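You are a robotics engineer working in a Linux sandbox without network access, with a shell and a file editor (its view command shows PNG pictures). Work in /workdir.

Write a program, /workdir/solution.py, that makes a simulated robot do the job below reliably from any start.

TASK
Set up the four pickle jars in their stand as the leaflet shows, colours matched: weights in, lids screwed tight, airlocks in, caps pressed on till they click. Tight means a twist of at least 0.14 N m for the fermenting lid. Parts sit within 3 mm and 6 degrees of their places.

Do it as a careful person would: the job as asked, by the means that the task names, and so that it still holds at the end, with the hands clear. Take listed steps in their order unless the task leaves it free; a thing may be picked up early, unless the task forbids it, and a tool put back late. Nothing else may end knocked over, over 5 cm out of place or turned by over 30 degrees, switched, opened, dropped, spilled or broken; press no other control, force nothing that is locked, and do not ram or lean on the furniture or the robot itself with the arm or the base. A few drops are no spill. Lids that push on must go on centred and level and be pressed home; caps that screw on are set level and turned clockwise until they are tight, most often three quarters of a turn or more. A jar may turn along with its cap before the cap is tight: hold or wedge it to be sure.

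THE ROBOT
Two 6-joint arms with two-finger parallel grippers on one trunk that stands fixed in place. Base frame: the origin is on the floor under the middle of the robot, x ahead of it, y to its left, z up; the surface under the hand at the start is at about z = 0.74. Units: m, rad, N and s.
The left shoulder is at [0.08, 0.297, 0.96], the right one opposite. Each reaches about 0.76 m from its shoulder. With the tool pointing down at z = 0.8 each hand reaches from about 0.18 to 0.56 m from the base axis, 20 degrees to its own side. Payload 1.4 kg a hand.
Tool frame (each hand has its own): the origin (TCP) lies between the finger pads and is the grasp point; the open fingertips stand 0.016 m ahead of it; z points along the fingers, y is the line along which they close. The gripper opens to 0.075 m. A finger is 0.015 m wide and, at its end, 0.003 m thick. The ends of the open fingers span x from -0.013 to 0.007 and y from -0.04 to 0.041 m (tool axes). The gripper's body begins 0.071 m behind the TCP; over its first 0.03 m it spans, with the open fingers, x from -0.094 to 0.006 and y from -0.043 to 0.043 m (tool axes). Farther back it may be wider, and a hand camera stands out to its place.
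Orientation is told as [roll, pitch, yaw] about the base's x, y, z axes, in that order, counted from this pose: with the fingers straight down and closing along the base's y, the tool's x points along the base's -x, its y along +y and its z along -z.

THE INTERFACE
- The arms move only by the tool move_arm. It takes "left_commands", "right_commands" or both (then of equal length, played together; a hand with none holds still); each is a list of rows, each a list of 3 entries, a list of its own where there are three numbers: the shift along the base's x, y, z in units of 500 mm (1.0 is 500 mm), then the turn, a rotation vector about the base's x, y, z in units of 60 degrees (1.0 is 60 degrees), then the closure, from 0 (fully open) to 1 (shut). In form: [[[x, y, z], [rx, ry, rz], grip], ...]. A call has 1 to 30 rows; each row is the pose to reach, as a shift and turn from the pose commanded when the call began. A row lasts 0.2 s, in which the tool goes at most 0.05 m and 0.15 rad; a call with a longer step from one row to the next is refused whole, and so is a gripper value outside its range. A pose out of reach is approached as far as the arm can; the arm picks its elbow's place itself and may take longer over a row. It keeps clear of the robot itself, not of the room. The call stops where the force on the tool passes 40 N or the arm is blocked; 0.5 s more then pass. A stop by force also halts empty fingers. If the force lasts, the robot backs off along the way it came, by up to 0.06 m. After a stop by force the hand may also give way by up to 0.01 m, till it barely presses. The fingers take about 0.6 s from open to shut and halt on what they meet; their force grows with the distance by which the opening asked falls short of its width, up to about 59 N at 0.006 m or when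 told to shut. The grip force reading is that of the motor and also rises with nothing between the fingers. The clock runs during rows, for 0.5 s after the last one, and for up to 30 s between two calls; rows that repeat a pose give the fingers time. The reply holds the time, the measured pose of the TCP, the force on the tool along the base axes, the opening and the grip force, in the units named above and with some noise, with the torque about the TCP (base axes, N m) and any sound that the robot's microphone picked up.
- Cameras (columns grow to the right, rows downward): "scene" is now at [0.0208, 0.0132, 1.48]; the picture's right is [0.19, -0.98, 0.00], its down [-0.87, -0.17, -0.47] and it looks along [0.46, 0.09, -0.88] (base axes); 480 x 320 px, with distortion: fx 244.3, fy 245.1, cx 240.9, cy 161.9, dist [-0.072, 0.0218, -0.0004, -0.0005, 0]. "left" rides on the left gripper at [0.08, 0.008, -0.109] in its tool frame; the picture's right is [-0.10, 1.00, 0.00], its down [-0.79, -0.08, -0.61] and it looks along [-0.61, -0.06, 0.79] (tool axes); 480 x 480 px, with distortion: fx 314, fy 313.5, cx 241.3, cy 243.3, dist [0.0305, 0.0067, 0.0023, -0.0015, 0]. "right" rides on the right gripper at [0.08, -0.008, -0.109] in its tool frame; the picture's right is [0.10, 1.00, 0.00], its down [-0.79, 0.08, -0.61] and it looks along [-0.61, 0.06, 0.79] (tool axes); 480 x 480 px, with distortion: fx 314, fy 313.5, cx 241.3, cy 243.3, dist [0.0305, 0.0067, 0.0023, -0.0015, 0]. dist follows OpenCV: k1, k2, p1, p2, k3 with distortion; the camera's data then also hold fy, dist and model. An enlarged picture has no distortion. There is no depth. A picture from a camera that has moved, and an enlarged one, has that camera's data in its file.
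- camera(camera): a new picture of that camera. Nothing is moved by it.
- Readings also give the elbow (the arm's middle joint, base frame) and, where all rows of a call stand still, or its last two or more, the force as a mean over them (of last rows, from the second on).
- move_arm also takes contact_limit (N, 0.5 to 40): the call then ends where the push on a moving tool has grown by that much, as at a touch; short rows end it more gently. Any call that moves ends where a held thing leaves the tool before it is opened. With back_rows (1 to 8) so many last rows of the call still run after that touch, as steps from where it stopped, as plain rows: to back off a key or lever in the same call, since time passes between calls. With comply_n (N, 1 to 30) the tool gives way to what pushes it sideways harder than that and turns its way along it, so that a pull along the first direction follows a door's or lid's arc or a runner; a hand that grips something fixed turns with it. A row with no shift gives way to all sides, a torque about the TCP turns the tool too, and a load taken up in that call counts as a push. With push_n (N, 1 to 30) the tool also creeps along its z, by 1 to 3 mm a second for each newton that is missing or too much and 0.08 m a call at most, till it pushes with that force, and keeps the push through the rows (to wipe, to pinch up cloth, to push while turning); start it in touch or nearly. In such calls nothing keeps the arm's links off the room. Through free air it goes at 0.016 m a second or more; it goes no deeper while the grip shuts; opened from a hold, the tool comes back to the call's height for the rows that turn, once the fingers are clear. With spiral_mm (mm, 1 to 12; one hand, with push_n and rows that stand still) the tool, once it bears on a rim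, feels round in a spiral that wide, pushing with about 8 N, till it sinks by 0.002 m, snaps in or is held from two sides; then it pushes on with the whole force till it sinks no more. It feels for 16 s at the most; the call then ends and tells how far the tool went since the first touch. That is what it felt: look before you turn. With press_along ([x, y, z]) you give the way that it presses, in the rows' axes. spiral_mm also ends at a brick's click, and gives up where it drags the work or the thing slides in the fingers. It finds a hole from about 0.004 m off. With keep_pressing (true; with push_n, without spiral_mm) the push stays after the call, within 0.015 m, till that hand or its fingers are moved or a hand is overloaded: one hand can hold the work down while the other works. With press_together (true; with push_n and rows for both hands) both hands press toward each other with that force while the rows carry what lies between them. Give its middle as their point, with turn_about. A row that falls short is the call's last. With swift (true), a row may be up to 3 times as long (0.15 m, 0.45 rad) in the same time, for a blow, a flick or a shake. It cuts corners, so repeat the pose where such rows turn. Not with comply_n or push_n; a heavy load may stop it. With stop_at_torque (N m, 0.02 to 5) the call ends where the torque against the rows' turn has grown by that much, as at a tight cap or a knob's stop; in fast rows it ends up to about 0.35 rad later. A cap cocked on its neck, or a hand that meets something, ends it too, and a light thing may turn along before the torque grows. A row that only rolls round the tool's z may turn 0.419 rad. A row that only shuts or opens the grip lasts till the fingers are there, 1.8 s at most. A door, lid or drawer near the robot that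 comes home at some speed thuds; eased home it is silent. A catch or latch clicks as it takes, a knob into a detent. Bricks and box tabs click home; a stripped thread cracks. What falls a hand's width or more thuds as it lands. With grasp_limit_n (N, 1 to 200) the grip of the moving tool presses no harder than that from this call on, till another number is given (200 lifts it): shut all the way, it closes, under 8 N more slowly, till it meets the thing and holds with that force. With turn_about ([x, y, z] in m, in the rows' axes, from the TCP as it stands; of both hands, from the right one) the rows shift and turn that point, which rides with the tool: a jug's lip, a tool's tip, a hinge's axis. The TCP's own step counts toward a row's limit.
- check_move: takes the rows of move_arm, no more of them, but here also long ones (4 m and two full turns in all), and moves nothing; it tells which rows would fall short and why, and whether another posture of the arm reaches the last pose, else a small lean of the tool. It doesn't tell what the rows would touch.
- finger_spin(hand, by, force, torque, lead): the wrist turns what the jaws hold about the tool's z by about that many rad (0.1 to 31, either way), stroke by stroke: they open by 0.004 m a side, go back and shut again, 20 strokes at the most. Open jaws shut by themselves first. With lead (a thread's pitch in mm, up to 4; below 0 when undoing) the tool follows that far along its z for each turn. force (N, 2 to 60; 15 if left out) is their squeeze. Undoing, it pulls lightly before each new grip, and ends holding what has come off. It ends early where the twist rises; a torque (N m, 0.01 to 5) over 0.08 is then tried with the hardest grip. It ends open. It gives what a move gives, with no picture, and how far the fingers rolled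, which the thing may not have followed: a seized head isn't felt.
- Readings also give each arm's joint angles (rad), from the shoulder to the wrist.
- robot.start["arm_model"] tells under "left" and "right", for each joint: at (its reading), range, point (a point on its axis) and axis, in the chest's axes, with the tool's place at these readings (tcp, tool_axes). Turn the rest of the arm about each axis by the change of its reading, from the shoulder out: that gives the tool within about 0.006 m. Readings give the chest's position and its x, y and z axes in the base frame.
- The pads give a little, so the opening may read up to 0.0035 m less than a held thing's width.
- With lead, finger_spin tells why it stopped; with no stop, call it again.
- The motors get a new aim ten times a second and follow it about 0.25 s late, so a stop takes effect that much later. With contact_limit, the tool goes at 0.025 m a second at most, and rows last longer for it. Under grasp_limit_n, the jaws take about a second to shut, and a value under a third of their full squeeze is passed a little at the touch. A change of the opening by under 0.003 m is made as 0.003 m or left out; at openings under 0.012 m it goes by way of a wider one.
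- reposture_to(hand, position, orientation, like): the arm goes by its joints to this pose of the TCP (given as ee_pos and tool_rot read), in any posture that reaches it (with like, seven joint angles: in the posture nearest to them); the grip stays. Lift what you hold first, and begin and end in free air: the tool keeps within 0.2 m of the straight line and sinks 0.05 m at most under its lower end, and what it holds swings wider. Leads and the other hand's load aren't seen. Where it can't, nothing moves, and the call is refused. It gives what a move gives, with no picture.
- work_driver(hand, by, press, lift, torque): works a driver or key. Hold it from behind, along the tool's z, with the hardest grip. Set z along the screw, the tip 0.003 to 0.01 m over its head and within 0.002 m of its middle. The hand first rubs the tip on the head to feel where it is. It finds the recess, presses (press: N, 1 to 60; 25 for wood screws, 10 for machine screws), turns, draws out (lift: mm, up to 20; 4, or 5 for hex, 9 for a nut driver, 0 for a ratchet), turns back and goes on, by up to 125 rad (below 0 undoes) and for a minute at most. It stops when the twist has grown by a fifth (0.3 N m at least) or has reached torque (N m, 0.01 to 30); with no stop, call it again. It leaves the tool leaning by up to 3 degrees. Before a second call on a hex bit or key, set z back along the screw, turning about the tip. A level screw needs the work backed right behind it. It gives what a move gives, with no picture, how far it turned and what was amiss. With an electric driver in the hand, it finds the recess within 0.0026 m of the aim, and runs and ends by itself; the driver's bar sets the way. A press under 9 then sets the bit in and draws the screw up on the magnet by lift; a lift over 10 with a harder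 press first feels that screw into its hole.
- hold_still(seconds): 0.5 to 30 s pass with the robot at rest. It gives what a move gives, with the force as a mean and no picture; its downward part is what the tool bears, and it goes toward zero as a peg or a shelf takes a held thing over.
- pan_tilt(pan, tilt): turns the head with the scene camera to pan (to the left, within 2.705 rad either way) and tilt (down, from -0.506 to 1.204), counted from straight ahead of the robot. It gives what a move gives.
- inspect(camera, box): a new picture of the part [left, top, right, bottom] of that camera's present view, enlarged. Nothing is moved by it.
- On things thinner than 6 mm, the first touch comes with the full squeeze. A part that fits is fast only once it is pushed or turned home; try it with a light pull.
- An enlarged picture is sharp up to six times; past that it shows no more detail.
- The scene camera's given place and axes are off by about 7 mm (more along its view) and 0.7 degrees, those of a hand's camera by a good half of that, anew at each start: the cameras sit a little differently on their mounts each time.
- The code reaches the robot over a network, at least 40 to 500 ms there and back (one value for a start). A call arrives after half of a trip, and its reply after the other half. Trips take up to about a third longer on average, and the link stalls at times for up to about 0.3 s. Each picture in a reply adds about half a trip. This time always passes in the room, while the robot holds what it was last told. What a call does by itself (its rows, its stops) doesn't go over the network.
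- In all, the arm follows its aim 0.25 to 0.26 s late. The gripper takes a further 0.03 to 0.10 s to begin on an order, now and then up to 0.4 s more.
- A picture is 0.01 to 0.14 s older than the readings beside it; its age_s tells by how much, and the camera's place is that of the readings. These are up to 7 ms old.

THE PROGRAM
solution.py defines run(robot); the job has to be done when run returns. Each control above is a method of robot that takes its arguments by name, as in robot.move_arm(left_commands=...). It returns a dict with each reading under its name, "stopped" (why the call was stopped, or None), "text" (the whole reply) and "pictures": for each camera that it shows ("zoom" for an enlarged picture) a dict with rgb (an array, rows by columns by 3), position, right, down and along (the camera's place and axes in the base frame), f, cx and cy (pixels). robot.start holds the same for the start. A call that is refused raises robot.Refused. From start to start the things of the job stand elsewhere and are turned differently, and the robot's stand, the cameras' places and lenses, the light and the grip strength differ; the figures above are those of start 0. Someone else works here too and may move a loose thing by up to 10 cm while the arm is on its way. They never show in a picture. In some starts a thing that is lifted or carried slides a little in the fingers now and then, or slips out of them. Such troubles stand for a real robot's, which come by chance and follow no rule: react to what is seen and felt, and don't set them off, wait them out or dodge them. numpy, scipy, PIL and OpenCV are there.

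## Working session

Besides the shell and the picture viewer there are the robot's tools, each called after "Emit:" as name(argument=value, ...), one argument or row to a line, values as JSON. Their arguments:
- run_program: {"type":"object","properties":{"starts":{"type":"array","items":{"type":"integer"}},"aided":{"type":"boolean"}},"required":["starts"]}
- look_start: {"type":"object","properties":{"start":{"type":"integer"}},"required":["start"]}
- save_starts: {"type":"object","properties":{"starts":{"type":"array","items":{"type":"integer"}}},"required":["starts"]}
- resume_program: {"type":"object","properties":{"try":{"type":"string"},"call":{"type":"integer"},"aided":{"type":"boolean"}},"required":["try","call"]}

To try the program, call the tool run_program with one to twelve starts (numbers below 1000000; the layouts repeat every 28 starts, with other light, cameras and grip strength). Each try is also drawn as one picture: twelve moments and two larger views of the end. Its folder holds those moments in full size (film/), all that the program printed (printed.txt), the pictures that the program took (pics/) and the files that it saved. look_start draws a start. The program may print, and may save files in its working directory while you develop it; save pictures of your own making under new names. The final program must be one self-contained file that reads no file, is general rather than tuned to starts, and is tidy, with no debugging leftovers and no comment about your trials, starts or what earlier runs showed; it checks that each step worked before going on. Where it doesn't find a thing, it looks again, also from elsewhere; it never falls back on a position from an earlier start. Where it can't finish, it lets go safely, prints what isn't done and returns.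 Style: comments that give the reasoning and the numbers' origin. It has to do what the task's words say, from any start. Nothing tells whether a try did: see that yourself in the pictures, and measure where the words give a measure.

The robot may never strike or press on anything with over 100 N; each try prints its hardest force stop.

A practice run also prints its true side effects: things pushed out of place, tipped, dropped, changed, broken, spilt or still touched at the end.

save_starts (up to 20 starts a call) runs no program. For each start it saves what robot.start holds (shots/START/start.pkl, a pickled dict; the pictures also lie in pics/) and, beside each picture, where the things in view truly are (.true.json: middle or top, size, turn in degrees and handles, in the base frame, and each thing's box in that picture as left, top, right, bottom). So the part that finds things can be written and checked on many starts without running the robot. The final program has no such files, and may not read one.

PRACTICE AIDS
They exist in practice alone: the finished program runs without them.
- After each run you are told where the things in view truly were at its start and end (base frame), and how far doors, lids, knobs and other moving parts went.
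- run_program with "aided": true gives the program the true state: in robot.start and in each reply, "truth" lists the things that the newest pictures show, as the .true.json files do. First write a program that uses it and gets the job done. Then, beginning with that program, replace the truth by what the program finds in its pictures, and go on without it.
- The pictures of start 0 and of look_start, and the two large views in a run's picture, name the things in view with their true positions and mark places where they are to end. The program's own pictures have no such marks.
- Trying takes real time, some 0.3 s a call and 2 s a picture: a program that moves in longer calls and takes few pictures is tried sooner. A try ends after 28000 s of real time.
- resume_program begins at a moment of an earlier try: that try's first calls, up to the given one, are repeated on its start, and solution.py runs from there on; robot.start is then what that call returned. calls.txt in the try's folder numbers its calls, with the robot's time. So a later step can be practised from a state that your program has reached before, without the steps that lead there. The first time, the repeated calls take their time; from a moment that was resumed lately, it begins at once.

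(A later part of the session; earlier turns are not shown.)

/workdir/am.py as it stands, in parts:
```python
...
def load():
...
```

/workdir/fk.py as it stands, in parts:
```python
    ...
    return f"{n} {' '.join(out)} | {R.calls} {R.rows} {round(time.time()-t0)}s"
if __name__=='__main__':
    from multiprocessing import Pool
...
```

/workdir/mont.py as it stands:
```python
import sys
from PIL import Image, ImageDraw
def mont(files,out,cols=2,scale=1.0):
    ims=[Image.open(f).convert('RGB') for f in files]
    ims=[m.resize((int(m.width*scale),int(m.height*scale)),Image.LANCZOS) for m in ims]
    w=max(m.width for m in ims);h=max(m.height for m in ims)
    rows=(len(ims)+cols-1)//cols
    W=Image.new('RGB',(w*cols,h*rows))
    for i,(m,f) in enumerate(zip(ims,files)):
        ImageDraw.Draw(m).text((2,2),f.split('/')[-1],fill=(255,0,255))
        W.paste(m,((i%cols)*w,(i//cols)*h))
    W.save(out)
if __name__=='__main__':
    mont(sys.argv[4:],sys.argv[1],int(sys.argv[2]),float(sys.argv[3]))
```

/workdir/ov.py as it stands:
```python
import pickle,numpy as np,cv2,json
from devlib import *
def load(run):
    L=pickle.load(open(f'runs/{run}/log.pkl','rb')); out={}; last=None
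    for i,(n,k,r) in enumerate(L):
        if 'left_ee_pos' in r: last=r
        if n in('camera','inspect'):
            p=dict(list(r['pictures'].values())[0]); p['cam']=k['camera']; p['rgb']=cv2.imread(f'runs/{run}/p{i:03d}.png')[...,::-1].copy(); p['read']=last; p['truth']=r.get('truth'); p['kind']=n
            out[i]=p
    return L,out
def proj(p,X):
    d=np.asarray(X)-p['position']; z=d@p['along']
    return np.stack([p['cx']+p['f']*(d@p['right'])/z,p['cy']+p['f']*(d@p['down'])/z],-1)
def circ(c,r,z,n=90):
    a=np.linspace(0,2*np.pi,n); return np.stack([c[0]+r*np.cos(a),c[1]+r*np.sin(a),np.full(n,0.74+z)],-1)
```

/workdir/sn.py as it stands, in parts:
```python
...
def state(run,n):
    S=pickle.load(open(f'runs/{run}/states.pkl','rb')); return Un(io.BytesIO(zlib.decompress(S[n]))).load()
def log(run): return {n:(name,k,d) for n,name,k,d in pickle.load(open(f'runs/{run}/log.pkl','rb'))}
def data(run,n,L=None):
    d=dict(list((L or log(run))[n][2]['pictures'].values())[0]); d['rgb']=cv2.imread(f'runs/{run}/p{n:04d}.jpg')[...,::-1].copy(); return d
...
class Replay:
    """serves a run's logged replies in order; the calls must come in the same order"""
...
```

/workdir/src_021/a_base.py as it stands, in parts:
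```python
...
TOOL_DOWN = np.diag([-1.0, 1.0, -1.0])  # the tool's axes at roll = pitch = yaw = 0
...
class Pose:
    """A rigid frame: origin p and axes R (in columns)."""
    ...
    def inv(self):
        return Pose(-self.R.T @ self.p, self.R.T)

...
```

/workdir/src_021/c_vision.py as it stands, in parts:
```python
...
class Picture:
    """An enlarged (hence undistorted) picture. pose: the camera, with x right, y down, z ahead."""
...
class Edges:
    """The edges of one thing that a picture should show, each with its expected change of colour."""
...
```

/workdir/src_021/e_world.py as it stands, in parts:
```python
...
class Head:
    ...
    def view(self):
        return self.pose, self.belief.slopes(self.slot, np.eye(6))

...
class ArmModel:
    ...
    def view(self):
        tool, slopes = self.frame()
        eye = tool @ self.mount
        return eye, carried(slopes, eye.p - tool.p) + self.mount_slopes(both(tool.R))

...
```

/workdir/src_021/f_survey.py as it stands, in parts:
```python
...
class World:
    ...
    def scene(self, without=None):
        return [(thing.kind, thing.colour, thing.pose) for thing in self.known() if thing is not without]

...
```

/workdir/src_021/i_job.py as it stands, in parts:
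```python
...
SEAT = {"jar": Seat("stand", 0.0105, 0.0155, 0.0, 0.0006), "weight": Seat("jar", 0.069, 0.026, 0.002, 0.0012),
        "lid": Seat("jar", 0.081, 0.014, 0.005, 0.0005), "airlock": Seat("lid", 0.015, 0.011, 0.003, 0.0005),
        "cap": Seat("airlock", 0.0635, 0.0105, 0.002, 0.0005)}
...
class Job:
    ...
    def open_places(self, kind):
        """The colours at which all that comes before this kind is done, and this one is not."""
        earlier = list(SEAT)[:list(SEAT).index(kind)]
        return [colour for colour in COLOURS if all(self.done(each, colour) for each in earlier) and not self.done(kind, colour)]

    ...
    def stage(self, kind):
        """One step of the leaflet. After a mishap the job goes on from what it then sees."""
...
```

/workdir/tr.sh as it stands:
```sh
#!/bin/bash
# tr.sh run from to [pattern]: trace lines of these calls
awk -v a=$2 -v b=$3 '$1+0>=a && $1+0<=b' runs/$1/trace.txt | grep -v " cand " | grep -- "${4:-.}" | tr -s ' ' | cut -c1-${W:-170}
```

```bash
cd /workdir; python3 - <<'E'
from sn import *
L=log('021_start123')
for n in (313,314):
    print(L[n][2]['text'][:330]); r=L[n][1]['left_commands']; print(len(r))
    for x in r[:8:2]+r[-1:]: print((np.array(x[0])*500).round(1),(np.array(x[1])*60).round(1))
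R=pickle.load(open('runs/021_start123/records.pkl','rb'))
for r in R:
    if r[0] in(309,312) and r[1]=='from': print(r[0],r[3].round(3),'\n',r[4][-4:].round(3),'\n',r[5][-4:].round(3))
E
python3 mont.py /tmp/m.png 2 0.7 runs/021_start123/p0311.jpg runs/021_start123/p0312.jpg
```

```text
clock: 497.8
left_ee_pos: [0.7197, 0.3546, 0.7806]
left_tool_rot: [-0.089, -0.77, -0.077]
left_ft_force: [5.6, 0.6, -1.8]
left_ft_torque: [-0.04, 0.06, 0.03]
left_width: 0.0319
left_gripper_force: 0.1
left_joint angles: [-0.131, 1.41, 0.0, 0.469, 0.517, 1.339, -0.154]
left_elbow: [0.3382, 0.337, 1.0019]
right_ee_pos: [0.3175, -0
8
[ 3.   0.7 11.9] [ 0.3 -1.2 -0. ]
[ 3.1  0.6 23.7] [ 0.3 -1.2 -0. ]
[-4.7 -0.5 10.6] [-0.1  1.6 -0. ]
[-1.9 -0.3 52.1] [ 0.3 -0.9 -0. ]
[-1.9 -0.3 52.1] [ 0.3 -0.9 -0. ]
clock: 500.1
left_ee_pos: [0.6929, 0.3513, 0.7735]
left_tool_rot: [-0.118, -0.651, -0.056]
left_ft_force: [2.5, 0.1, -0.9]
left_ft_torque: [0.0, 0.05, 0.0]
left_width: 0.0319
left_gripper_force: 0.0
left_joint angles: [-0.131, 1.384, 0.0, 0.497, 0.637, 1.34, -0.154]
left_elbow: [0.3371, 0.3359, 1.0092]
right_ee_pos: [0.3175, -0.
15
[ 4.1  0.5 19.7] [ 0.2 -1.4  0. ]
[ 3.7  0.4 31.3] [ 0.2 -1.4  0. ]
[ 0.8 -0.1 35.6] [ 0.1 -0.4  0. ]
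[-5.5 -1.1 25.6] [-0.2  1.9  0. ]
[-15.3  -2.8  92.8] [-0.2  1.5  0. ]
309 [0.554 0.903 0.897 0.839 1.554 0.085] 
 [[-0.134  1.168  0.818  0.232  1.336 -0.152]
 [-0.133  1.248  0.669  0.301  1.336 -0.151]
 [-0.133  1.299  0.57   0.348  1.336 -0.151]
 [-0.133  1.374  0.425  0.419  1.336 -0.151]] 
 [[-0.135  1.188  0.812  0.236  1.333 -0.154]
 [-0.134  1.268  0.662  0.305  1.334 -0.153]
 [-0.133  1.32   0.563  0.352  1.335 -0.152]
 [-0.132  1.394  0.419  0.423  1.336 -0.151]]
312 [-0.133  1.356  0.44   0.398  1.338 -0.153] 
 [[-0.133  1.394  0.285  0.515  1.338 -0.153]
 [-0.133  1.41   0.238  0.546  1.338 -0.153]
 [-0.133  1.395  0.238  0.562  1.338 -0.153]
 [-0.133  1.387  0.238  0.569  1.338 -0.153]] 
 [[-0.132  1.417  0.28   0.52   1.337 -0.153]
 [-0.132  1.433  0.28   0.551  1.338 -0.153]
 [-0.132  1.372  0.28   0.567  1.338 -0.153]
 [-0.132  1.365  0.28   0.574  1.338 -0.153]]
```

View /tmp/m.png

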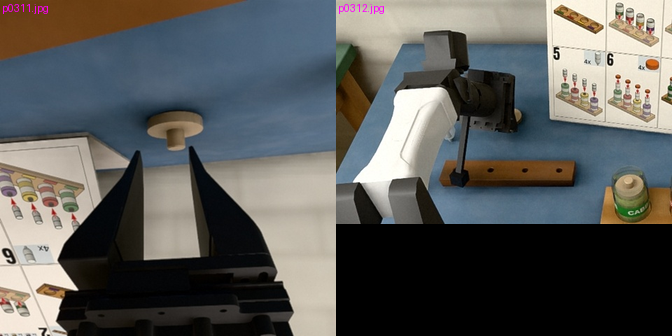

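```bash
cd /workdir; python3 - <<'E'
from sn import *
L=log('021_start123')
for n in (308,311):
    p=Picture(data('021_start123',n,L)).told; r=L[n-1][2]
    R=Rotation.from_euler('xyz',r['left_tool_rot']).as_matrix()@TOOL_DOWN
    print(n,p.p.round(4),(Pose(r['left_ee_pos'],R).inv()@p).p.round(4))
for n in (310,313,314,330): print(n,[l for l in L[n][2]['text'].split('\n') if not l.startswith(('right_','left_','chest','head'))][:4])
print([ (n,L[n][2]['left_joint angles'][1:5],L[n][2]['left_ee_pos']) for n in (318,322,330,345,368)])
E
grep -c . runs/021_start123/calls.txt; sed -n 310,314p runs/021_start123/calls.txt | cut -c1-200
```

```text
308 [0.4271 0.0692 0.9508] [ 0.0805  0.0084 -0.1086]
311 [0.6232 0.3882 0.841 ] [ 0.0809  0.0081 -0.1082]
310 ['clock: 495.2', "left joints allow a turn about the tool's z of: [1.92, -1.047]"]
313 ['clock: 497.8', "left joints allow a turn about the tool's z of: [1.92, -2.269]", 'stops so far: 1, the hardest at 40 N', 'stopped in row 6 (left hand): the force on the tool passed its limit at 40 N (the readings are from after the stop); the commanded pose is now the measured one']
314 ['clock: 500.1', "left joints allow a turn about the tool's z of: [1.92, -2.269]", 'stops so far: 2, the hardest at 40 N', 'stopped in row 8 (left hand): the force on the tool passed its limit at 40 N (the readings are from after the stop); the commanded pose is now the measured one']
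330 ['clock: 536.0', "left joints allow a turn about the tool's z of: [1.92, -2.269]", 'stops so far: 18, the hardest at 40 N', 'stopped in row 8 (left hand): the force on the tool passed its limit at 40 N (the readings are from after the stop); the commanded pose is now the measured one']
[(318, [1.333, 0.0, 0.471, 0.993], [0.6271, 0.3397, 0.7867]), (322, [1.33, 0.0, 0.469, 1.258], [0.5653, 0.3312, 0.7875]), (330, [1.379, 0.0, 0.475, 1.279], [0.5498, 0.3303, 0.7633]), (345, [1.384, 0.0, 0.471, 1.29], [0.5479, 0.3318, 0.7629]), (368, [1.367, 0.0, 0.496, 1.257], [0.5521, 0.3359, 0.7644])]
369
310 495.2 s move_arm
311 495.4 s inspect
312 495.8 s inspect
313 497.8 s move_arm
314 500.1 s move_arm
```

```bash
cd /workdir; sed -n 1,10p dv.py; cat > view.py <<'E'
"""[SRC=src_021] view.py RUN N1 N2 ... : replay from the last snapshot, draw expected edges (magenta) and fits (green) -> /tmp/m.png"""
from sn import *
def replay(run,ns):
    S=sorted(pickle.load(open(f'runs/{run}/states.pkl','rb'))); k=max(s for s in S if s<min(ns)); j=state(run,k); W=j.world
    R=j.robot=W.robot=Replay(run,k,max(ns)); out={}; m=World.measure
    def measure(self,pic,cam,t):
        if R.n in ns:
            pic.pose=cam.view()[0]; im=out.setdefault(R.n,cv2.resize(pic.rgb,None,fx=2,fy=2))
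            if len(Edges(pic,t.kind,t.colour,t.pose,self.scene(t))):
                for p in Edges(pic,t.kind,t.colour,t.pose,self.scene(t)).pixels: cv2.circle(im,tuple((p*2+.5).astype(int)),1,(255,0,255),-1)
        return m(self,pic,cam,t)
    World.measure=measure
    try:
        for kind in SEAT:
            if j.open_places(kind): j.stage(kind)
    except End: pass
    except AssertionError as e: print('diverged',e)
    World.measure=m
    return j,out
if __name__=='__main__':
    import contextlib; ims=[]
    for arg in sys.argv[1:]:
        run,ns=arg.split(':'); ns=list(map(int,ns.split(',')))
        with contextlib.redirect_stdout(io.StringIO()): j,out=replay(run,ns)
        for n in ns:
            if n in out:
                im=cv2.resize(out[n],None,fx=0.45,fy=0.45,interpolation=cv2.INTER_AREA); im=np.pad(im,((0,432-im.shape[0]),(0,432-im.shape[1]),(0,0)))
                ims.append(cv2.putText(im,f'{run[9:]}:{n}',(4,14),0,0.5,(0,255,0)))
            else: print('no',run,n)
    ims+=[ims[0]*0]*(-len(ims)%3 if len(ims)>3 else 0)
    cv2.imwrite('/tmp/m.png',np.vstack([np.hstack(ims[i:i+3]) for i in range(0,len(ims),3)])[...,::-1])
E
grep -n "src" dv.py
```

```text
import pickle,sys,json,time
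import numpy as np
np.set_printoptions(precision=4,suppress=True,linewidth=200)
import glob
def trace(*a):
    if VERBOSE: print(*a)
VERBOSE=False
for f in sorted(glob.glob('/workdir/src/*.py')): exec(compile(open(f).read(),f,'exec'))
import ov
JC={'cabbage':'green','radish':'red','carrot':'yellow','beetroot':'purple'}
8:for f in sorted(glob.glob('/workdir/src/*.py')): exec(compile(open(f).read(),f,'exec'))
```

```bash
cd /workdir; sed -i "s#glob.glob('/workdir/src/\*.py')#glob.glob('/workdir/'+__import__('os').environ.get('SRC','src')+'/*.py')#" dv.py; SRC=src_021 python3 view.py 021_start123:311 021_start139:279,280 021_start120:970,971 021_start120:981; W=120 ./tr.sh 021_start139 262 280 "PLAN\|weight \|MISHAP" | cut -c1-110 | tail -12;  W=120 ./tr.sh 021_start120 940 982 "PLAN\| cap \|MISHAP\|REP" | grep -v TRUTH| cut -c1-110 | tail -16
```

```text
no 021_start120 970
no 021_start120 971
272 left weight 62 0.38 0.92 [-1.6 2.2 -0.8 0.3 -0.5 0.1]
273 scene weight 86 0.79 0.77 [ 0.1 -0.2 0.1 -0.1 -0.4 0. ]
273 scene weight 131 1.0 0.59 [ 0.4 0.3 0.2 -0. -0.7 0. ]
273 TRUTH weight [-5. 6.6 0.5] z 0.751 tilt 0/0.1
275 left weight 167 1.0 0.8 [ 1.6 0.3 -1. 0.2 -0.1 0. ]
275 TRUTH weight [-4.9 6.7 0.5] z 0.751 tilt 0/0.1
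278 left weight 129 0.77 0.27 [ 1.9 0.4 -0.6 0.3 0.5 -0. ]
278 TRUTH weight [-4.9 6.7 -0.5] z 0.752 tilt 0/0.1
279 left weight 128 0.77 0.3 [ 2.8 0.5 0.2 0.2 0.5 -0. ]
280 scene weight 0 0.04 0.0 [0. 0. 0. 0. 0. 0.]
280 TRUTH weight [-4.9 6.7 -0.5] z 0.752 tilt 0/0.1
280 MISHAP the weight is not where it should be
966 REP sunk cap [1.1 0.3 4.6]
970 right cap 162 1.0 0.15 [ 1.3 -0.7 -0.7 -0.6 -1.1 -0. ]
971 scene cap 104 0.52 0.25 [-0.9 2.6 -0.2 -1. -0.6 -0. ]
971 MISHAP the cap is not where it should be
979 scene cap 126 1.0 0.93 [ 0.4 0. 0. 0.7 -0.3 -0. ]
979 scene cap 127 1.0 0.79 [ 0.5 0.2 0.1 0.3 -0.4 -0. ]
979 scene cap 132 1.0 0.92 [ 0.4 0.1 -0. 0.4 -0.5 -0. ]
979 scene cap 129 1.0 0.24 [-0.5 0.7 -0.7 -0.2 -0.5 0. ]
979 scene cap 126 1.0 0.93 [ 0.4 0. -0. 0.7 -0.3 -0. ]
979 scene cap 126 1.0 0.78 [ 0.4 0.2 0.1 0.2 -0.3 -0. ]
979 scene cap 132 1.0 0.92 [ 0.4 0. -0. 0.4 -0.4 -0. ]
979 scene cap 129 1.0 0.24 [-0.3 0.5 -0.5 -0.3 -0.5 0. ]
979 PLAN click left 25
981 left cap 186 1.0 0.29 [-1.8 -1.6 -4.1 1. 0.7 -0.1]
982 scene cap 117 0.91 0.26 [-0.6 1. -0.6 -0.5 -0.7 0. ]
982 MISHAP the cap is not where it should be
```

View /tmp/m.png

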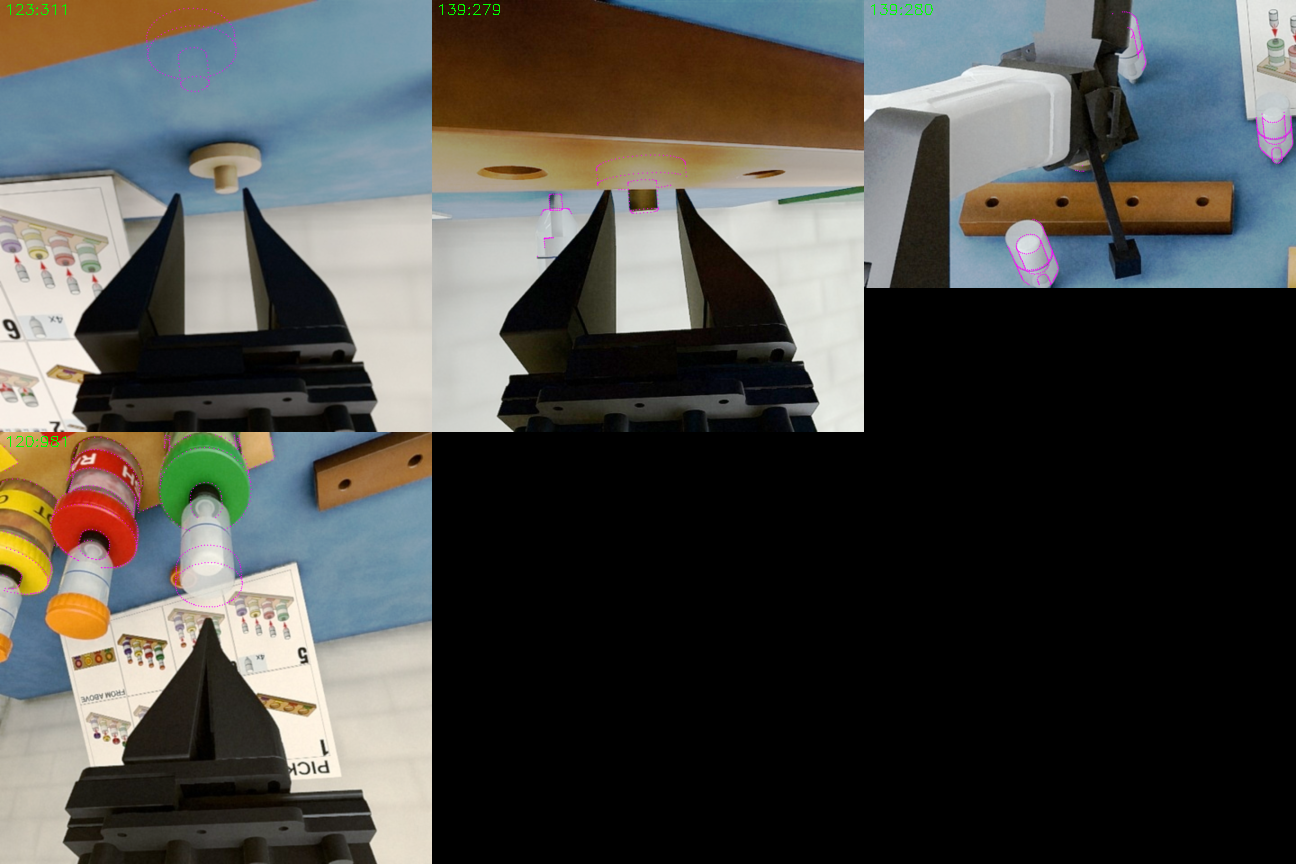

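```bash
cd /workdir; wc -l src/*.py; cat src/i_job.py
```

```text
    75 src/a_base.py
   155 src/b_shapes.py
   171 src/c_vision.py
   106 src/d_model.py
   283 src/e_world.py
   387 src/f_survey.py
   169 src/g_control.py
   330 src/h_plan.py
   535 src/i_job.py
  2211 total


# ------------------------------------------------------------------------------------------------
# The job.
# ------------------------------------------------------------------------------------------------

# In the leaflet's order. on: what a thing sits on; height: of its foot over that one's; depth: how far below
# the rim that is; loose: how much higher it is let go, or stands until it is home; play: sideways, as a sigma.
Seat = collections.namedtuple("Seat", "on height depth loose play")
SEAT = {"jar": Seat("stand", 0.0105, 0.0155, 0.0, 0.0006), "weight": Seat("jar", 0.069, 0.026, 0.002, 0.0012),
        "lid": Seat("jar", 0.081, 0.014, 0.005, 0.0005), "airlock": Seat("lid", 0.015, 0.011, 0.003, 0.0005),
        "cap": Seat("airlock", 0.0635, 0.0105, 0.002, 0.0005)}
ASIDE = 0.001 * np.array([[0, 0, 0], [0, 0, 0], [1, 0, 0], [-0.5, 0.9, 0], [-0.5, -0.9, 0]])  # where else to try a seat
# The lid needs 0.14 N m. The wrist's friction adds up to 0.09 to the reading, so that is what means nothing.
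FREE_TORQUE, TIGHT_TORQUE = 0.11, 0.24
PATIENCE = 12  # mishaps that one step of the leaflet may have
CRUISE = TABLE_Z + HEIGHT["jar"] + 0.03  # an empty hand passes over whatever may have been moved into its way

# Views of the table: distance, inward bearing and height of the tool, its turn and its lean (degrees).
TOUR = ((0.30, 40, 0.97, 0, 3), (0.38, 45, 0.95, -30, 15), (0.33, 5, 0.96, 30, 0), (0.25, -10, 0.94, 0, -3),
        (0.36, -30, 0.95, 10, 5), (0.44, 10, 0.94, 0, 25))


def parked(arm):
    """High, and drawn back to its own side, an arm hides nothing from the head."""
    return from_polar(arm, [0.26, (-25 if arm.hand == "right" else 40) * DEG, 1.16, 0, 0, -45 * DEG])


class Job:
    def __init__(self, robot):
        self.robot, self.world = robot, World(robot, Arm)
        self.planner = Planner(self.world)
        self.doubted = None  # the thing that is being worked on
        self.mapped = self.sure = False  # whether the room has been seen at all, and since the last mishap
        self.wary = True  # whether a neighbour that seems to be gone is a reason to look round

    @property
    def troubles(self):
        return Mishap, self.robot.Refused, np.linalg.LinAlgError, cv2.error

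    # Looking round.

    def travel(self, arm, goal):
        held = arm.held
        load = held.local(envelope(held.kind)) if held else np.zeros((0, 3))
        width = max(arm.width, (1 - arm.closure) * FULL_WIDTH)
        path = find_path(Room(self.world), arm, arm.tool, goal, width, load)
        if path is None:
            raise NoWay(f"the {arm.hand} arm finds no free way")
        if path:
            arm.follow(arm.paced(path, 0.15))

    def park(self, arms):
        for arm in arms:
            if norm(arm.tool.p - parked(arm).p) > 0.05:
                self.travel(arm, parked(arm))

    def begin(self):
        """The first look. The head then stays as it is: its pictures are enlarged instead."""
        world = self.world
        self.park(world.arms.values())
        if world.head is None:
            world.read(self.robot.pan_tilt(pan=0.0, tilt=0.95))
            world.head = Head(world.belief, self.robot.camera(camera="scene")["pictures"]["scene"])
        picture = world.panorama()
        world.map_room(picture)
        world.find_stand(picture)
        world.observe(picture, world.head)
        world.search([picture])
        world.find_rack(picture)
        world.observe(picture, world.head)
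        self.tour(picture)
        self.mapped = True

    def tour(self, panorama):
        """Views from many postures show what the head can't see, and how each arm differs from its readings."""
        world, pictures = self.world, [panorama]
        for arm in world.arms.values():
            side, first = SIDE[arm.hand], len(pictures)
            for out, bearing, height, turn, tilt in TOUR:
                try:
                    self.travel(arm, from_polar(arm, [out, side * bearing * DEG, height, side * turn * DEG, 0, -tilt * DEG]))
                except NoWay:
                    continue
                pictures.append(world.through_hand(arm))
                if len(pictures) <= first + 3:
                    world.align(pictures[-1], arm)
                world.observe(pictures[-1], arm, most=12)
            self.park([arm])
        for picture in pictures:
            if world.stand.local is None:
                world.find_stand(picture)
        world.review(pictures)
        world.search(pictures)
        trace("missing", [str(thing) for thing in world.things if thing.local is None])

    def survey(self):
        """With both arms out of the way, check all that is known and look for what is not."""
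        world = self.world
        self.park(world.arms.values())
        picture = world.panorama()
        world.find_stand(picture)
        verdicts, lost = world.observe(picture, world.head), []
        for thing in sorted(world.parts(), key=lambda thing: list(SEAT).index(thing.kind)):
            verdict = verdicts.get(thing)
            if not thing.holder and (verdict is False or thing.parent in lost or (thing is self.doubted and not verdict)):
                lost.append(thing)
        trace("LOST", [(str(thing), thing.pose.p, verdicts.get(thing)) for thing in lost])
        seats = {thing: (thing.local, thing.parent, thing.seat, thing.fast) for thing in lost if thing.seat}
        for thing in lost:
            thing.forget()
        world.search([picture])
        for thing, state in seats.items():  # what was in its place is only given up if it shows elsewhere
            if thing.local is None and (state[1].seat or state[1] is world.stand):
                thing.local, thing.parent, thing.seat, thing.fast = state
        world.observe(picture, world.head)
        if len(world.known()) < len(world.things) and not any(arm.held for arm in world.arms.values()):
            self.tour(picture)
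        self.wary, self.doubted = bool(lost), None
        trace("missing", [str(thing) for thing in world.things if thing.local is None])

    def look(self, arm, things, zoom=None):
        """Measure these things, and others near, with the hand's camera and the head's. Verdicts by thing."""
        world = self.world
        verdicts = world.observe(world.through_hand(arm), arm, things, most=7)
        if zoom:
            picture = world.through_head(things[-1].middle, zoom)
            for thing, verdict in world.observe(picture, world.head, things, most=6).items():
                if verdict or verdicts.get(thing) is None:
                    verdicts[thing] = verdict
        check(things)
        return verdicts

    # Choosing what to do next.

    def done(self, kind, colour):
        thing = self.world.seated(kind, colour)
        return thing is not None and (thing.fast or kind not in ("lid", "cap"))

    def seat_pose(self, kind, colour):
        seat = SEAT[kind]
        return Pose(self.world.seated(seat.on, colour).pose([POCKET_X[colour] * (kind == "jar"), 0, seat.height]))

    def standoff(self, thing, colour):
        return thing.pose.p - self.seat_pose(thing.kind, colour).p

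    def open_places(self, kind):
        """The colours at which all that comes before this kind is done, and this one is not."""
        earlier = list(SEAT)[:list(SEAT).index(kind)]
        return [colour for colour in COLOURS if all(self.done(each, colour) for each in earlier) and not self.done(kind, colour)]

    def moves(self, kind):
        """What could be moved next, the best first: the thing, the colour of its place, and the leg or None."""
        world, planner = self.world, self.planner
        held = [arm.held for arm in world.arms.values() if arm.held]
        for thing in [] if held else planner.hemmed_in(kind):
            yield thing, None, planner.aside(thing) or planner.rake(thing)
        for thing in held:  # after two mishaps in one grip, a fresh grip is the better way on
            if planner.distrust(thing, thing.holder.grasp) > 1:
                yield thing, None, planner.aside(thing)
        loose = [thing for thing in held or world.known() if thing.kind == kind and thing.seat is None]
        goals = {colour: self.seat_pose(kind, colour) for colour in self.open_places(kind)}
        rooms = {colour: Room(world, world.stack(colour)) for colour in goals}
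        grasps = {thing: planner.all_grasps(thing) for thing in loose}
        starts = {thing: planner.starts(thing, grasps[thing]) for thing in loose}
        pairs = [(thing, colour) for thing in loose for colour in goals if thing.colour in (None, colour) and starts[thing]]

        def ends(among, colour):
            return planner.choices([grasp for grasp in among if grasp.firm], rooms[colour], goals[colour])

        legs = {(thing, colour): planner.direct(starts[thing], ends(starts[thing], colour), goals[colour]) for thing, colour in pairs}
        direct = [pair for pair in pairs if legs[pair]]

        def urgency(pair):  # first serve what has the fewest other partners
            return min(sum(other[i] is pair[i] for other in direct) for i in (0, 1)), min(leg.cost for leg in legs[pair])

        for thing, colour in sorted(direct, key=urgency):
            yield thing, colour, planner.cheapest(thing, legs[thing, colour])
        for thing, colour in pairs:
            yield thing, colour, planner.cheapest(thing, planner.indirect(thing, grasps[thing], starts[thing], ends(grasps[thing], colour)))
        for other in held or [other for thing in loose for other in planner.in_the_way(thing)]:
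            yield other, None, planner.aside(other)
        for thing in loose:
            yield thing, None, planner.rake(thing)

    def touch(self, thing, grasp, tool):
        """Set the shut fingertips on a thing's top."""
        arm = grasp.arm
        self.approach(thing, grasp, tool.moved(UP * 0.006))
        arm.point, arm.sounds = grasp.point, ""
        arm.shift(-UP * 0.006, free=False)
        arm.sink(5.0)

    def rake(self, thing, leg):
        arm, shift = leg.grasp.arm, leg.put.p - leg.pick.p
        self.touch(thing, leg.grasp, leg.pick)
        arm.glide(arm.tool.moved(shift), 0.006, push=5.0, free=False)
        arm.press(0.0)
        thing.put(thing.pose.moved(shift), sliding(thing.kind, thing.pose, 0.008))
        self.withdraw(thing, leg.grasp)

    # Taking and letting go.

    def approach(self, thing, grasp, tool):
        """Bring the open fingers round a thing, as tool is to it now; it may be moved meanwhile."""
        arm, planned, rise = grasp.arm, thing.pose, grasp.rise(thing.pose)
        self.park(other for other in self.world.arms.values() if other is not arm)
        arm.closure = 1 - grasp.hold.opening / FULL_WIDTH

        def at(height):
            if is_lying(planned):
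                return (thing.pose @ planned.inv() @ tool).moved(UP * height)
            return tool.moved(thing.pose.p - planned.p + UP * height)

        high = next((height for height in np.linspace(max(rise, CRUISE - tool.p[2]), rise, 6)
                     if arm.posture_for(at(height), 0.0) is not None), rise)
        self.travel(arm, at(high))
        for other, verdict in self.confirm(arm, thing, 3).items():
            if verdict is False and self.wary and other.seat is None and norm(other.middle - thing.middle) < 0.2:
                raise Mishap(f"the {other} is not where it was")
        if high > rise + 0.03:
            arm.glide(at(rise), 0.02)
            self.confirm(arm, thing)
        arm.glide(at(rise))
        arm.glide(at(0.0))
        self.confirm(arm, thing)
        arm.settle(Pose(), at(0.0), 0.0015)

    def confirm(self, arm, thing, zoom=None):
        verdicts = self.look(arm, [thing], zoom)
        if not verdicts.get(thing) and not zoom:
            verdicts = self.look(arm, [thing], 5)
        if not verdicts.get(thing):
            raise Mishap(f"the {thing} is not where it should be")
        return verdicts

    def take(self, thing, grasp):
        arm, hold = grasp.arm, grasp.hold
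        arm.grip(hold.force)
        if abs(arm.width - hold.width) > 0.005:
            raise Mishap(f"the grip on the {thing} is {arm.width * 1000:.0f} mm wide")
        local = arm.tool.inv() @ thing.pose  # the pads centre it, and set its axis square to their travel
        local = Pose(local.p, rot(swing(local.z, local.z * [1, 0, 1])) @ local.R)
        local.p[1] = 0.0
        axes = both(arm.tool.R)
        doubt = axes @ np.diag(np.square([0.001, 0.0003, 0.001, 0.4 * DEG, DEG, 0.4 * DEG])) @ axes.T
        thing.put(arm.tool @ local, doubt, arm)
        arm.held, arm.grasp, arm.load, arm.point = thing, grasp, hold.load, local(UP * HEIGHT[thing.kind] / 2)

    def release(self, arm):
        """Let go of the held thing, which is in its seat or on the table."""
        thing, pose = arm.held, arm.held.pose
        arm.load = 0.0
        arm.press(0.0)
        arm.open_to(HOLD[thing.kind].width + (0.008 if thing.kind == "weight" else 0.02))
        arm.held = None
        if thing.seat:
            self.assume_seated(thing)
        else:
            pose = lying(thing.middle, np.arctan2(*pose.z[1::-1]), thing.kind) if is_lying(pose) else Pose(np.r_[pose.p[:2], TABLE_Z])
            thing.leave(pose, sliding(thing.kind, pose, 0.002))

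    def assume_seated(self, thing):
        seat = SEAT[thing.kind]
        unsure = seat.loose * (thing.kind in ("lid", "cap"))  # pictures have to tell how far down these are
        thing.put(self.seat_pose(thing.kind, thing.seat).moved(UP * unsure / 2), spread(seat.play, 0.0004 + unsure / 2, (0.3 + 300 * unsure) * DEG),
                  self.world.seated(seat.on, thing.seat))

    def withdraw(self, thing, grasp):
        """Lift the hand off a thing, and see that it has stayed."""
        grasp.arm.shift(UP * (grasp.rise(thing.pose) + 0.01))
        if thing.seat and thing.kind in ("jar", "weight"):
            if self.look(grasp.arm, [thing], 6).get(thing) is False:
                raise Mishap(f"the {thing} has not stayed in its place")
        else:
            self.confirm(grasp.arm, thing, 6)
        trace("REP seated", thing, thing.seat and (self.standoff(thing, thing.seat) * 1e3).round(1), round(np.arccos(min(1.0, thing.local.z[2])) / DEG, 1))

    def tool_for(self, thing, pose, like):
        """The tool's pose, turned as little as can be from like, that gives the held thing this pose."""
        R = rot(swing(like.R @ thing.local.z, pose.z)) @ like.R
        return Pose(pose.p - R @ thing.local.p, R)

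    def set_down(self, thing, leg):
        arm = thing.holder
        self.travel(arm, self.tool_for(thing, leg.pose, leg.put).moved(UP * 0.03))
        self.confirm(arm, thing, 3)
        arm.glide(self.tool_for(thing, leg.pose, leg.put), 0.006, free=False)
        arm.press(2.0)

    # Fitting.

    def sight(self, thing, colour, zoom):
        """Measure the held thing against what it goes into."""
        below, stand = self.world.seated(SEAT[thing.kind].on, colour), self.world.stand
        verdicts = self.look(thing.holder, list(dict.fromkeys([stand, below, thing])), zoom)
        if verdicts.get(thing) is False or abs(thing.holder.width - HOLD[thing.kind].width) > 0.005:
            raise Mishap(f"the {thing} is not seen in the hand")
        if not verdicts.get(below) and not verdicts.get(stand):
            raise Mishap(f"the {below} is not where it was")

    def insert(self, thing, colour, leg):
        """Lower the held thing into its seat. If it stays on the rim, lift it, measure anew and try again."""
        arm, seat = thing.holder, SEAT[thing.kind]

        def over(gap):
            tool = self.tool_for(thing, self.seat_pose(thing.kind, colour), leg.put)
            if arm.posture_for(tool, 0.08) is None:
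                raise Mishap(f"the {thing} sits too far askew in the fingers")
            return tool.moved(UP * gap)

        self.travel(arm, over(seat.depth + 0.03))
        self.sight(thing, colour, 4)
        for aside in ASIDE:
            arm.glide(over(seat.depth + 0.008))
            self.sight(thing, colour, 6)
            arm.settle(thing.local, (over(seat.depth + 0.003) @ thing.local).moved(aside), 0.0005)
            check([thing])
            arm.glide(over(seat.loose).moved(aside), 0.004, free=False)
            trace("REP down", thing, (self.standoff(thing, colour) * 1e3).round(1))
            if thing.kind != "weight":
                arm.sink(4.0)
            trace("REP sunk", thing, (self.standoff(thing, colour) * 1e3).round(1))
            if self.standoff(thing, colour)[2] < (seat.depth + seat.loose) / 2:
                thing.seat = colour
                return
            arm.press(0.0)
        raise Mishap(f"the {thing} does not go in")

    def centre(self, weight):
        """The jar leaves a weight 3 mm of play, so it is let go in the very middle."""
        arm = weight.holder
        arm.settle(weight.local, Pose(self.seat_pose("weight", weight.seat)(UP * SEAT["weight"].loose), weight.pose.R), 0.0005, 0.0015)
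        trace("REP centred", (self.standoff(weight, weight.seat) * 1e3).round(1))

    def twist(self, arm, axis, angle, push):
        """Turn the tool clockwise about an upright axis, while its push down grows to so many newtons.
        A push that would count as a blocked arm is eased again before the turn ends."""
        level = arm.tool
        if arm.held:
            pose = arm.held.pose
            level = level.turned_about(pose.p, swing(pose.z, UP)).moved((axis - pose.p) * [1, 1, 0])
        count = int(np.ceil(max(abs(angle) / (4.5 * DEG), abs(push - arm.push) / 3 + 2)))
        pushes = np.minimum(push, arm.push + 3.0 * np.arange(1, count + 1))
        pushes = np.r_[pushes, np.arange(push - 3, arm.most_push() - 3, -3.0)]
        turns = np.linspace(0, -angle, len(pushes) + 1)[1:]
        arm.follow([level.turned_about(axis, UP * turn) for turn in turns], push=pushes, free=False)

    def click(self, cap):
        """Press a cap home with the shut fingertips. A still arm that pushes so hard would count as blocked,
        so the hand turns to and fro a little."""
        grasp, tool = self.planner.pressing(cap)
        arm = grasp.arm
        trace("PLAN click", grasp)
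        self.planner.tried.append((cap, grasp))
        self.touch(cap, grasp, tool)
        for i, push in enumerate((10.0, 14.0, 18.0, 22.0, 26.0, 29.0)):
            try:
                self.twist(arm, cap.pose.p, (-1) ** i * 12 * DEG, push)
            finally:
                cap.fast = arm.heard_click()
            trace("REP click", push, ((arm.tool(grasp.point) - cap.pose(UP * HEIGHT["cap"])) * 1e3).round(1), arm.force, arm.sounds)
            if cap.fast:
                break
        arm.press(0.0)
        self.assume_seated(cap)
        self.withdraw(cap, grasp)
        # A cap that stays silent under the full push twice, and is seen to be down, was home already.
        cap.fast |= self.planner.tries(cap) > 1 and self.standoff(cap, cap.seat)[2] < 0.001
        if not cap.fast:
            raise Mishap("the cap has not clicked")

    def strokes(self, lid, grasp, headings):
        """Each time it is asked, leaves the lid gripped at the first of these headings."""
        arm = grasp.arm
        self.approach(lid, grasp, grasp.tool(Pose(lid.pose.p), headings[0]))
        while True:
            self.take(lid, grasp)
            arm.press(6.0)
            yield
            arm.follow([grasp.tool(Pose(lid.pose.p), heading) for heading in headings[::-1]])
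            self.confirm(arm, lid)
            arm.settle(Pose(), grasp.tool(Pose(lid.pose.p), headings[0]), 0.002)

    def screw(self, lid):
        """Turn the lid, stroke by stroke. The jar would turn along, so at the end it is wedged into its pocket
        by a push on the lid: each newton down holds about 0.011 N m, and a slant presses it to the wall too."""
        jar, (grasp, headings) = self.world.seated("jar", lid.seat), self.planner.turning(lid)
        arm, start, torques = grasp.arm, lid.turned, [0.0]
        trace("PLAN screw", grasp, len(headings))
        self.planner.tried.append((lid, grasp))
        for _ in self.strokes(lid, grasp, headings):
            left = headings[0] - headings[-1]
            while left > 12 * DEG and not lid.fast:
                snug = sum(torque > FREE_TORQUE for torque in torques)
                angle, push = min(left, (20 if snug else 45) * DEG), 10.0
                if snug or lid.turned > 4 * np.pi:
                    arm.slant = 0.25 * (lid.turned > np.pi)  # so little tips no jar; the lid must be in its thread
                    push = min(28.0, 19.0 + 1.5 * snug, arm.most_push())
                self.twist(arm, jar.pose.p, angle, push)
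                left, lid.turned = left - angle, lid.turned + angle
                torques.append(arm.torque[2])
                trace("REP turn", round(lid.turned / DEG), round(arm.push, 1), arm.torque[2], (self.standoff(lid, lid.seat) * 1e3).round(1))
                lid.fast = min(torques[-2:]) > TIGHT_TORQUE
            self.release(arm)
            if lid.fast:
                break
            if lid.turned > start + 6 * np.pi:
                raise Mishap(f"the {lid} does not get tight")
        self.assume_seated(jar)
        self.withdraw(lid, grasp)
        # The thread is about 1.3 turns long. A lid that jams much sooner, and stands high, is cocked.
        if lid.turned < 300 * DEG and self.standoff(lid, lid.seat)[2] > 0.002:
            self.unscrew(lid, grasp, headings[::-1])
            raise Mishap(f"the {lid} was cocked")

    def unscrew(self, lid, grasp, headings):
        """Turn a lid back to a quarter turn before its start, where it drops level again."""
        axis, stroke = self.world.seated("jar", lid.seat).pose.p, headings[-1] - headings[0]
        for _ in self.strokes(lid, grasp, headings):
            self.twist(grasp.arm, axis, -stroke, min(20.0, grasp.arm.most_push()) if lid.fast else 4.0)
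            self.release(grasp.arm)
            lid.fast, lid.turned = False, lid.turned - stroke
            if lid.turned < -np.pi / 2:
                break

    def step(self, kind):
        """One carry, or the finishing of a thing that is loosely in its place."""
        if self.world.stand.local is None:
            raise NoWay("the stand is not found")
        for colour in self.open_places(kind):
            self.doubted = self.world.seated(kind, colour)
            if self.doubted:
                return self.screw(self.doubted) if kind == "lid" else self.click(self.doubted)
        move = next((move for move in self.moves(kind) if move[2]), None)
        if move is None:
            raise NoWay(f"no {kind} is found that can be brought to its place")
        self.carry(*move)

    def carry(self, thing, colour, leg):
        trace("PLAN", thing, thing.pose.p, colour, leg.grasp, leg.grasp.firm, round(leg.cost, 2), leg.final)
        arm, self.doubted = leg.grasp.arm, thing
        self.planner.tried.append((thing, leg.grasp))
        if leg.grasp.hold in TOUCH.values():
            return self.rake(thing, leg)
        if not arm.held:
            self.approach(thing, leg.grasp, leg.pick)
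            self.take(thing, leg.grasp)
            arm.shift(UP * LIFT)
            self.confirm(arm, thing)
        if leg.final:
            arm.sounds, thing.turned = "", 0.0
            self.insert(thing, colour, leg)
            if thing.kind == "weight":
                self.centre(thing)
            elif thing.kind == "airlock":
                arm.sink(9.0)
            thing.fast = thing.kind == "cap" and arm.heard_click()
        else:
            self.set_down(thing, leg)
        self.release(arm)
        self.withdraw(thing, leg.grasp)

    def recover(self):
        """Get the hands clear, and see how things stand."""
        self.get_clear()
        if self.mapped:
            self.survey()
        else:
            self.begin()
        self.sure = True

    def get_clear(self):
        """After a mishap: let go of what is seated or badly held, and lift the hands."""
        for arm in self.world.arms.values():
            thing = arm.held
            if thing and thing.seat:
                self.release(arm)
            elif thing and abs(arm.width - HOLD[thing.kind].width) > 0.005:
                arm.held, arm.load = None, 0.0
                thing.forget()
            if not arm.held and arm.closure == 1 and arm.width > 0.003:
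                arm.open_to(arm.width + 0.012)  # only a little, since the fingers may be within a jar
            top = max([CRUISE] + [block_of(other).top + 0.03 for other in self.world.known()
                                  if other.holder is None and block_of(other).outside(arm.tool.p) < 0.02])
            if arm.tool.p[2] < top:
                arm.shift(UP * (top - arm.tool.p[2]), free=arm.aim_known)
            arm.find_aim()

    def stage(self, kind):
        """One step of the leaflet. After a mishap the job goes on from what it then sees."""
        mishaps = 0
        for _ in range(40):
            if not self.open_places(kind) or mishaps > PATIENCE:
                break
            try:
                if not self.sure:
                    self.recover()
                else:
                    self.step(kind)
                    self.planner.tried.clear()
                    self.wary, self.doubted = True, None
            except self.troubles as trouble:
                trace("MISHAP", trouble)
                print(f"{trouble}; looking again")
                mishaps, self.sure = mishaps + (3 if isinstance(trouble, NoWay) else 1), False
            snapshot(self)

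    def finish(self):
        """Put down whatever is still in a hand, draw the arms back, and look the result over."""
        for _ in range(3):
            try:
                self.get_clear()
                for thing in [arm.held for arm in self.world.arms.values() if arm.held]:
                    leg = self.planner.aside(thing)
                    if leg:
                        self.carry(thing, None, leg)
                return self.recover()
            except self.troubles as trouble:
                print(trouble)

    def undone(self):
        return [f"{colour} {kind}" for kind in SEAT for colour in COLOURS if not self.done(kind, colour)]


def run(robot):
    job = Job(robot)
    for _ in range(2):  # a second pass takes up what the last look found wanting
        for kind in SEAT:
            job.stage(kind)
        job.finish()
        if not job.undone():
            print("All four jars are set up.")
            return
    print("Not done:", ", ".join(job.undone()))
```

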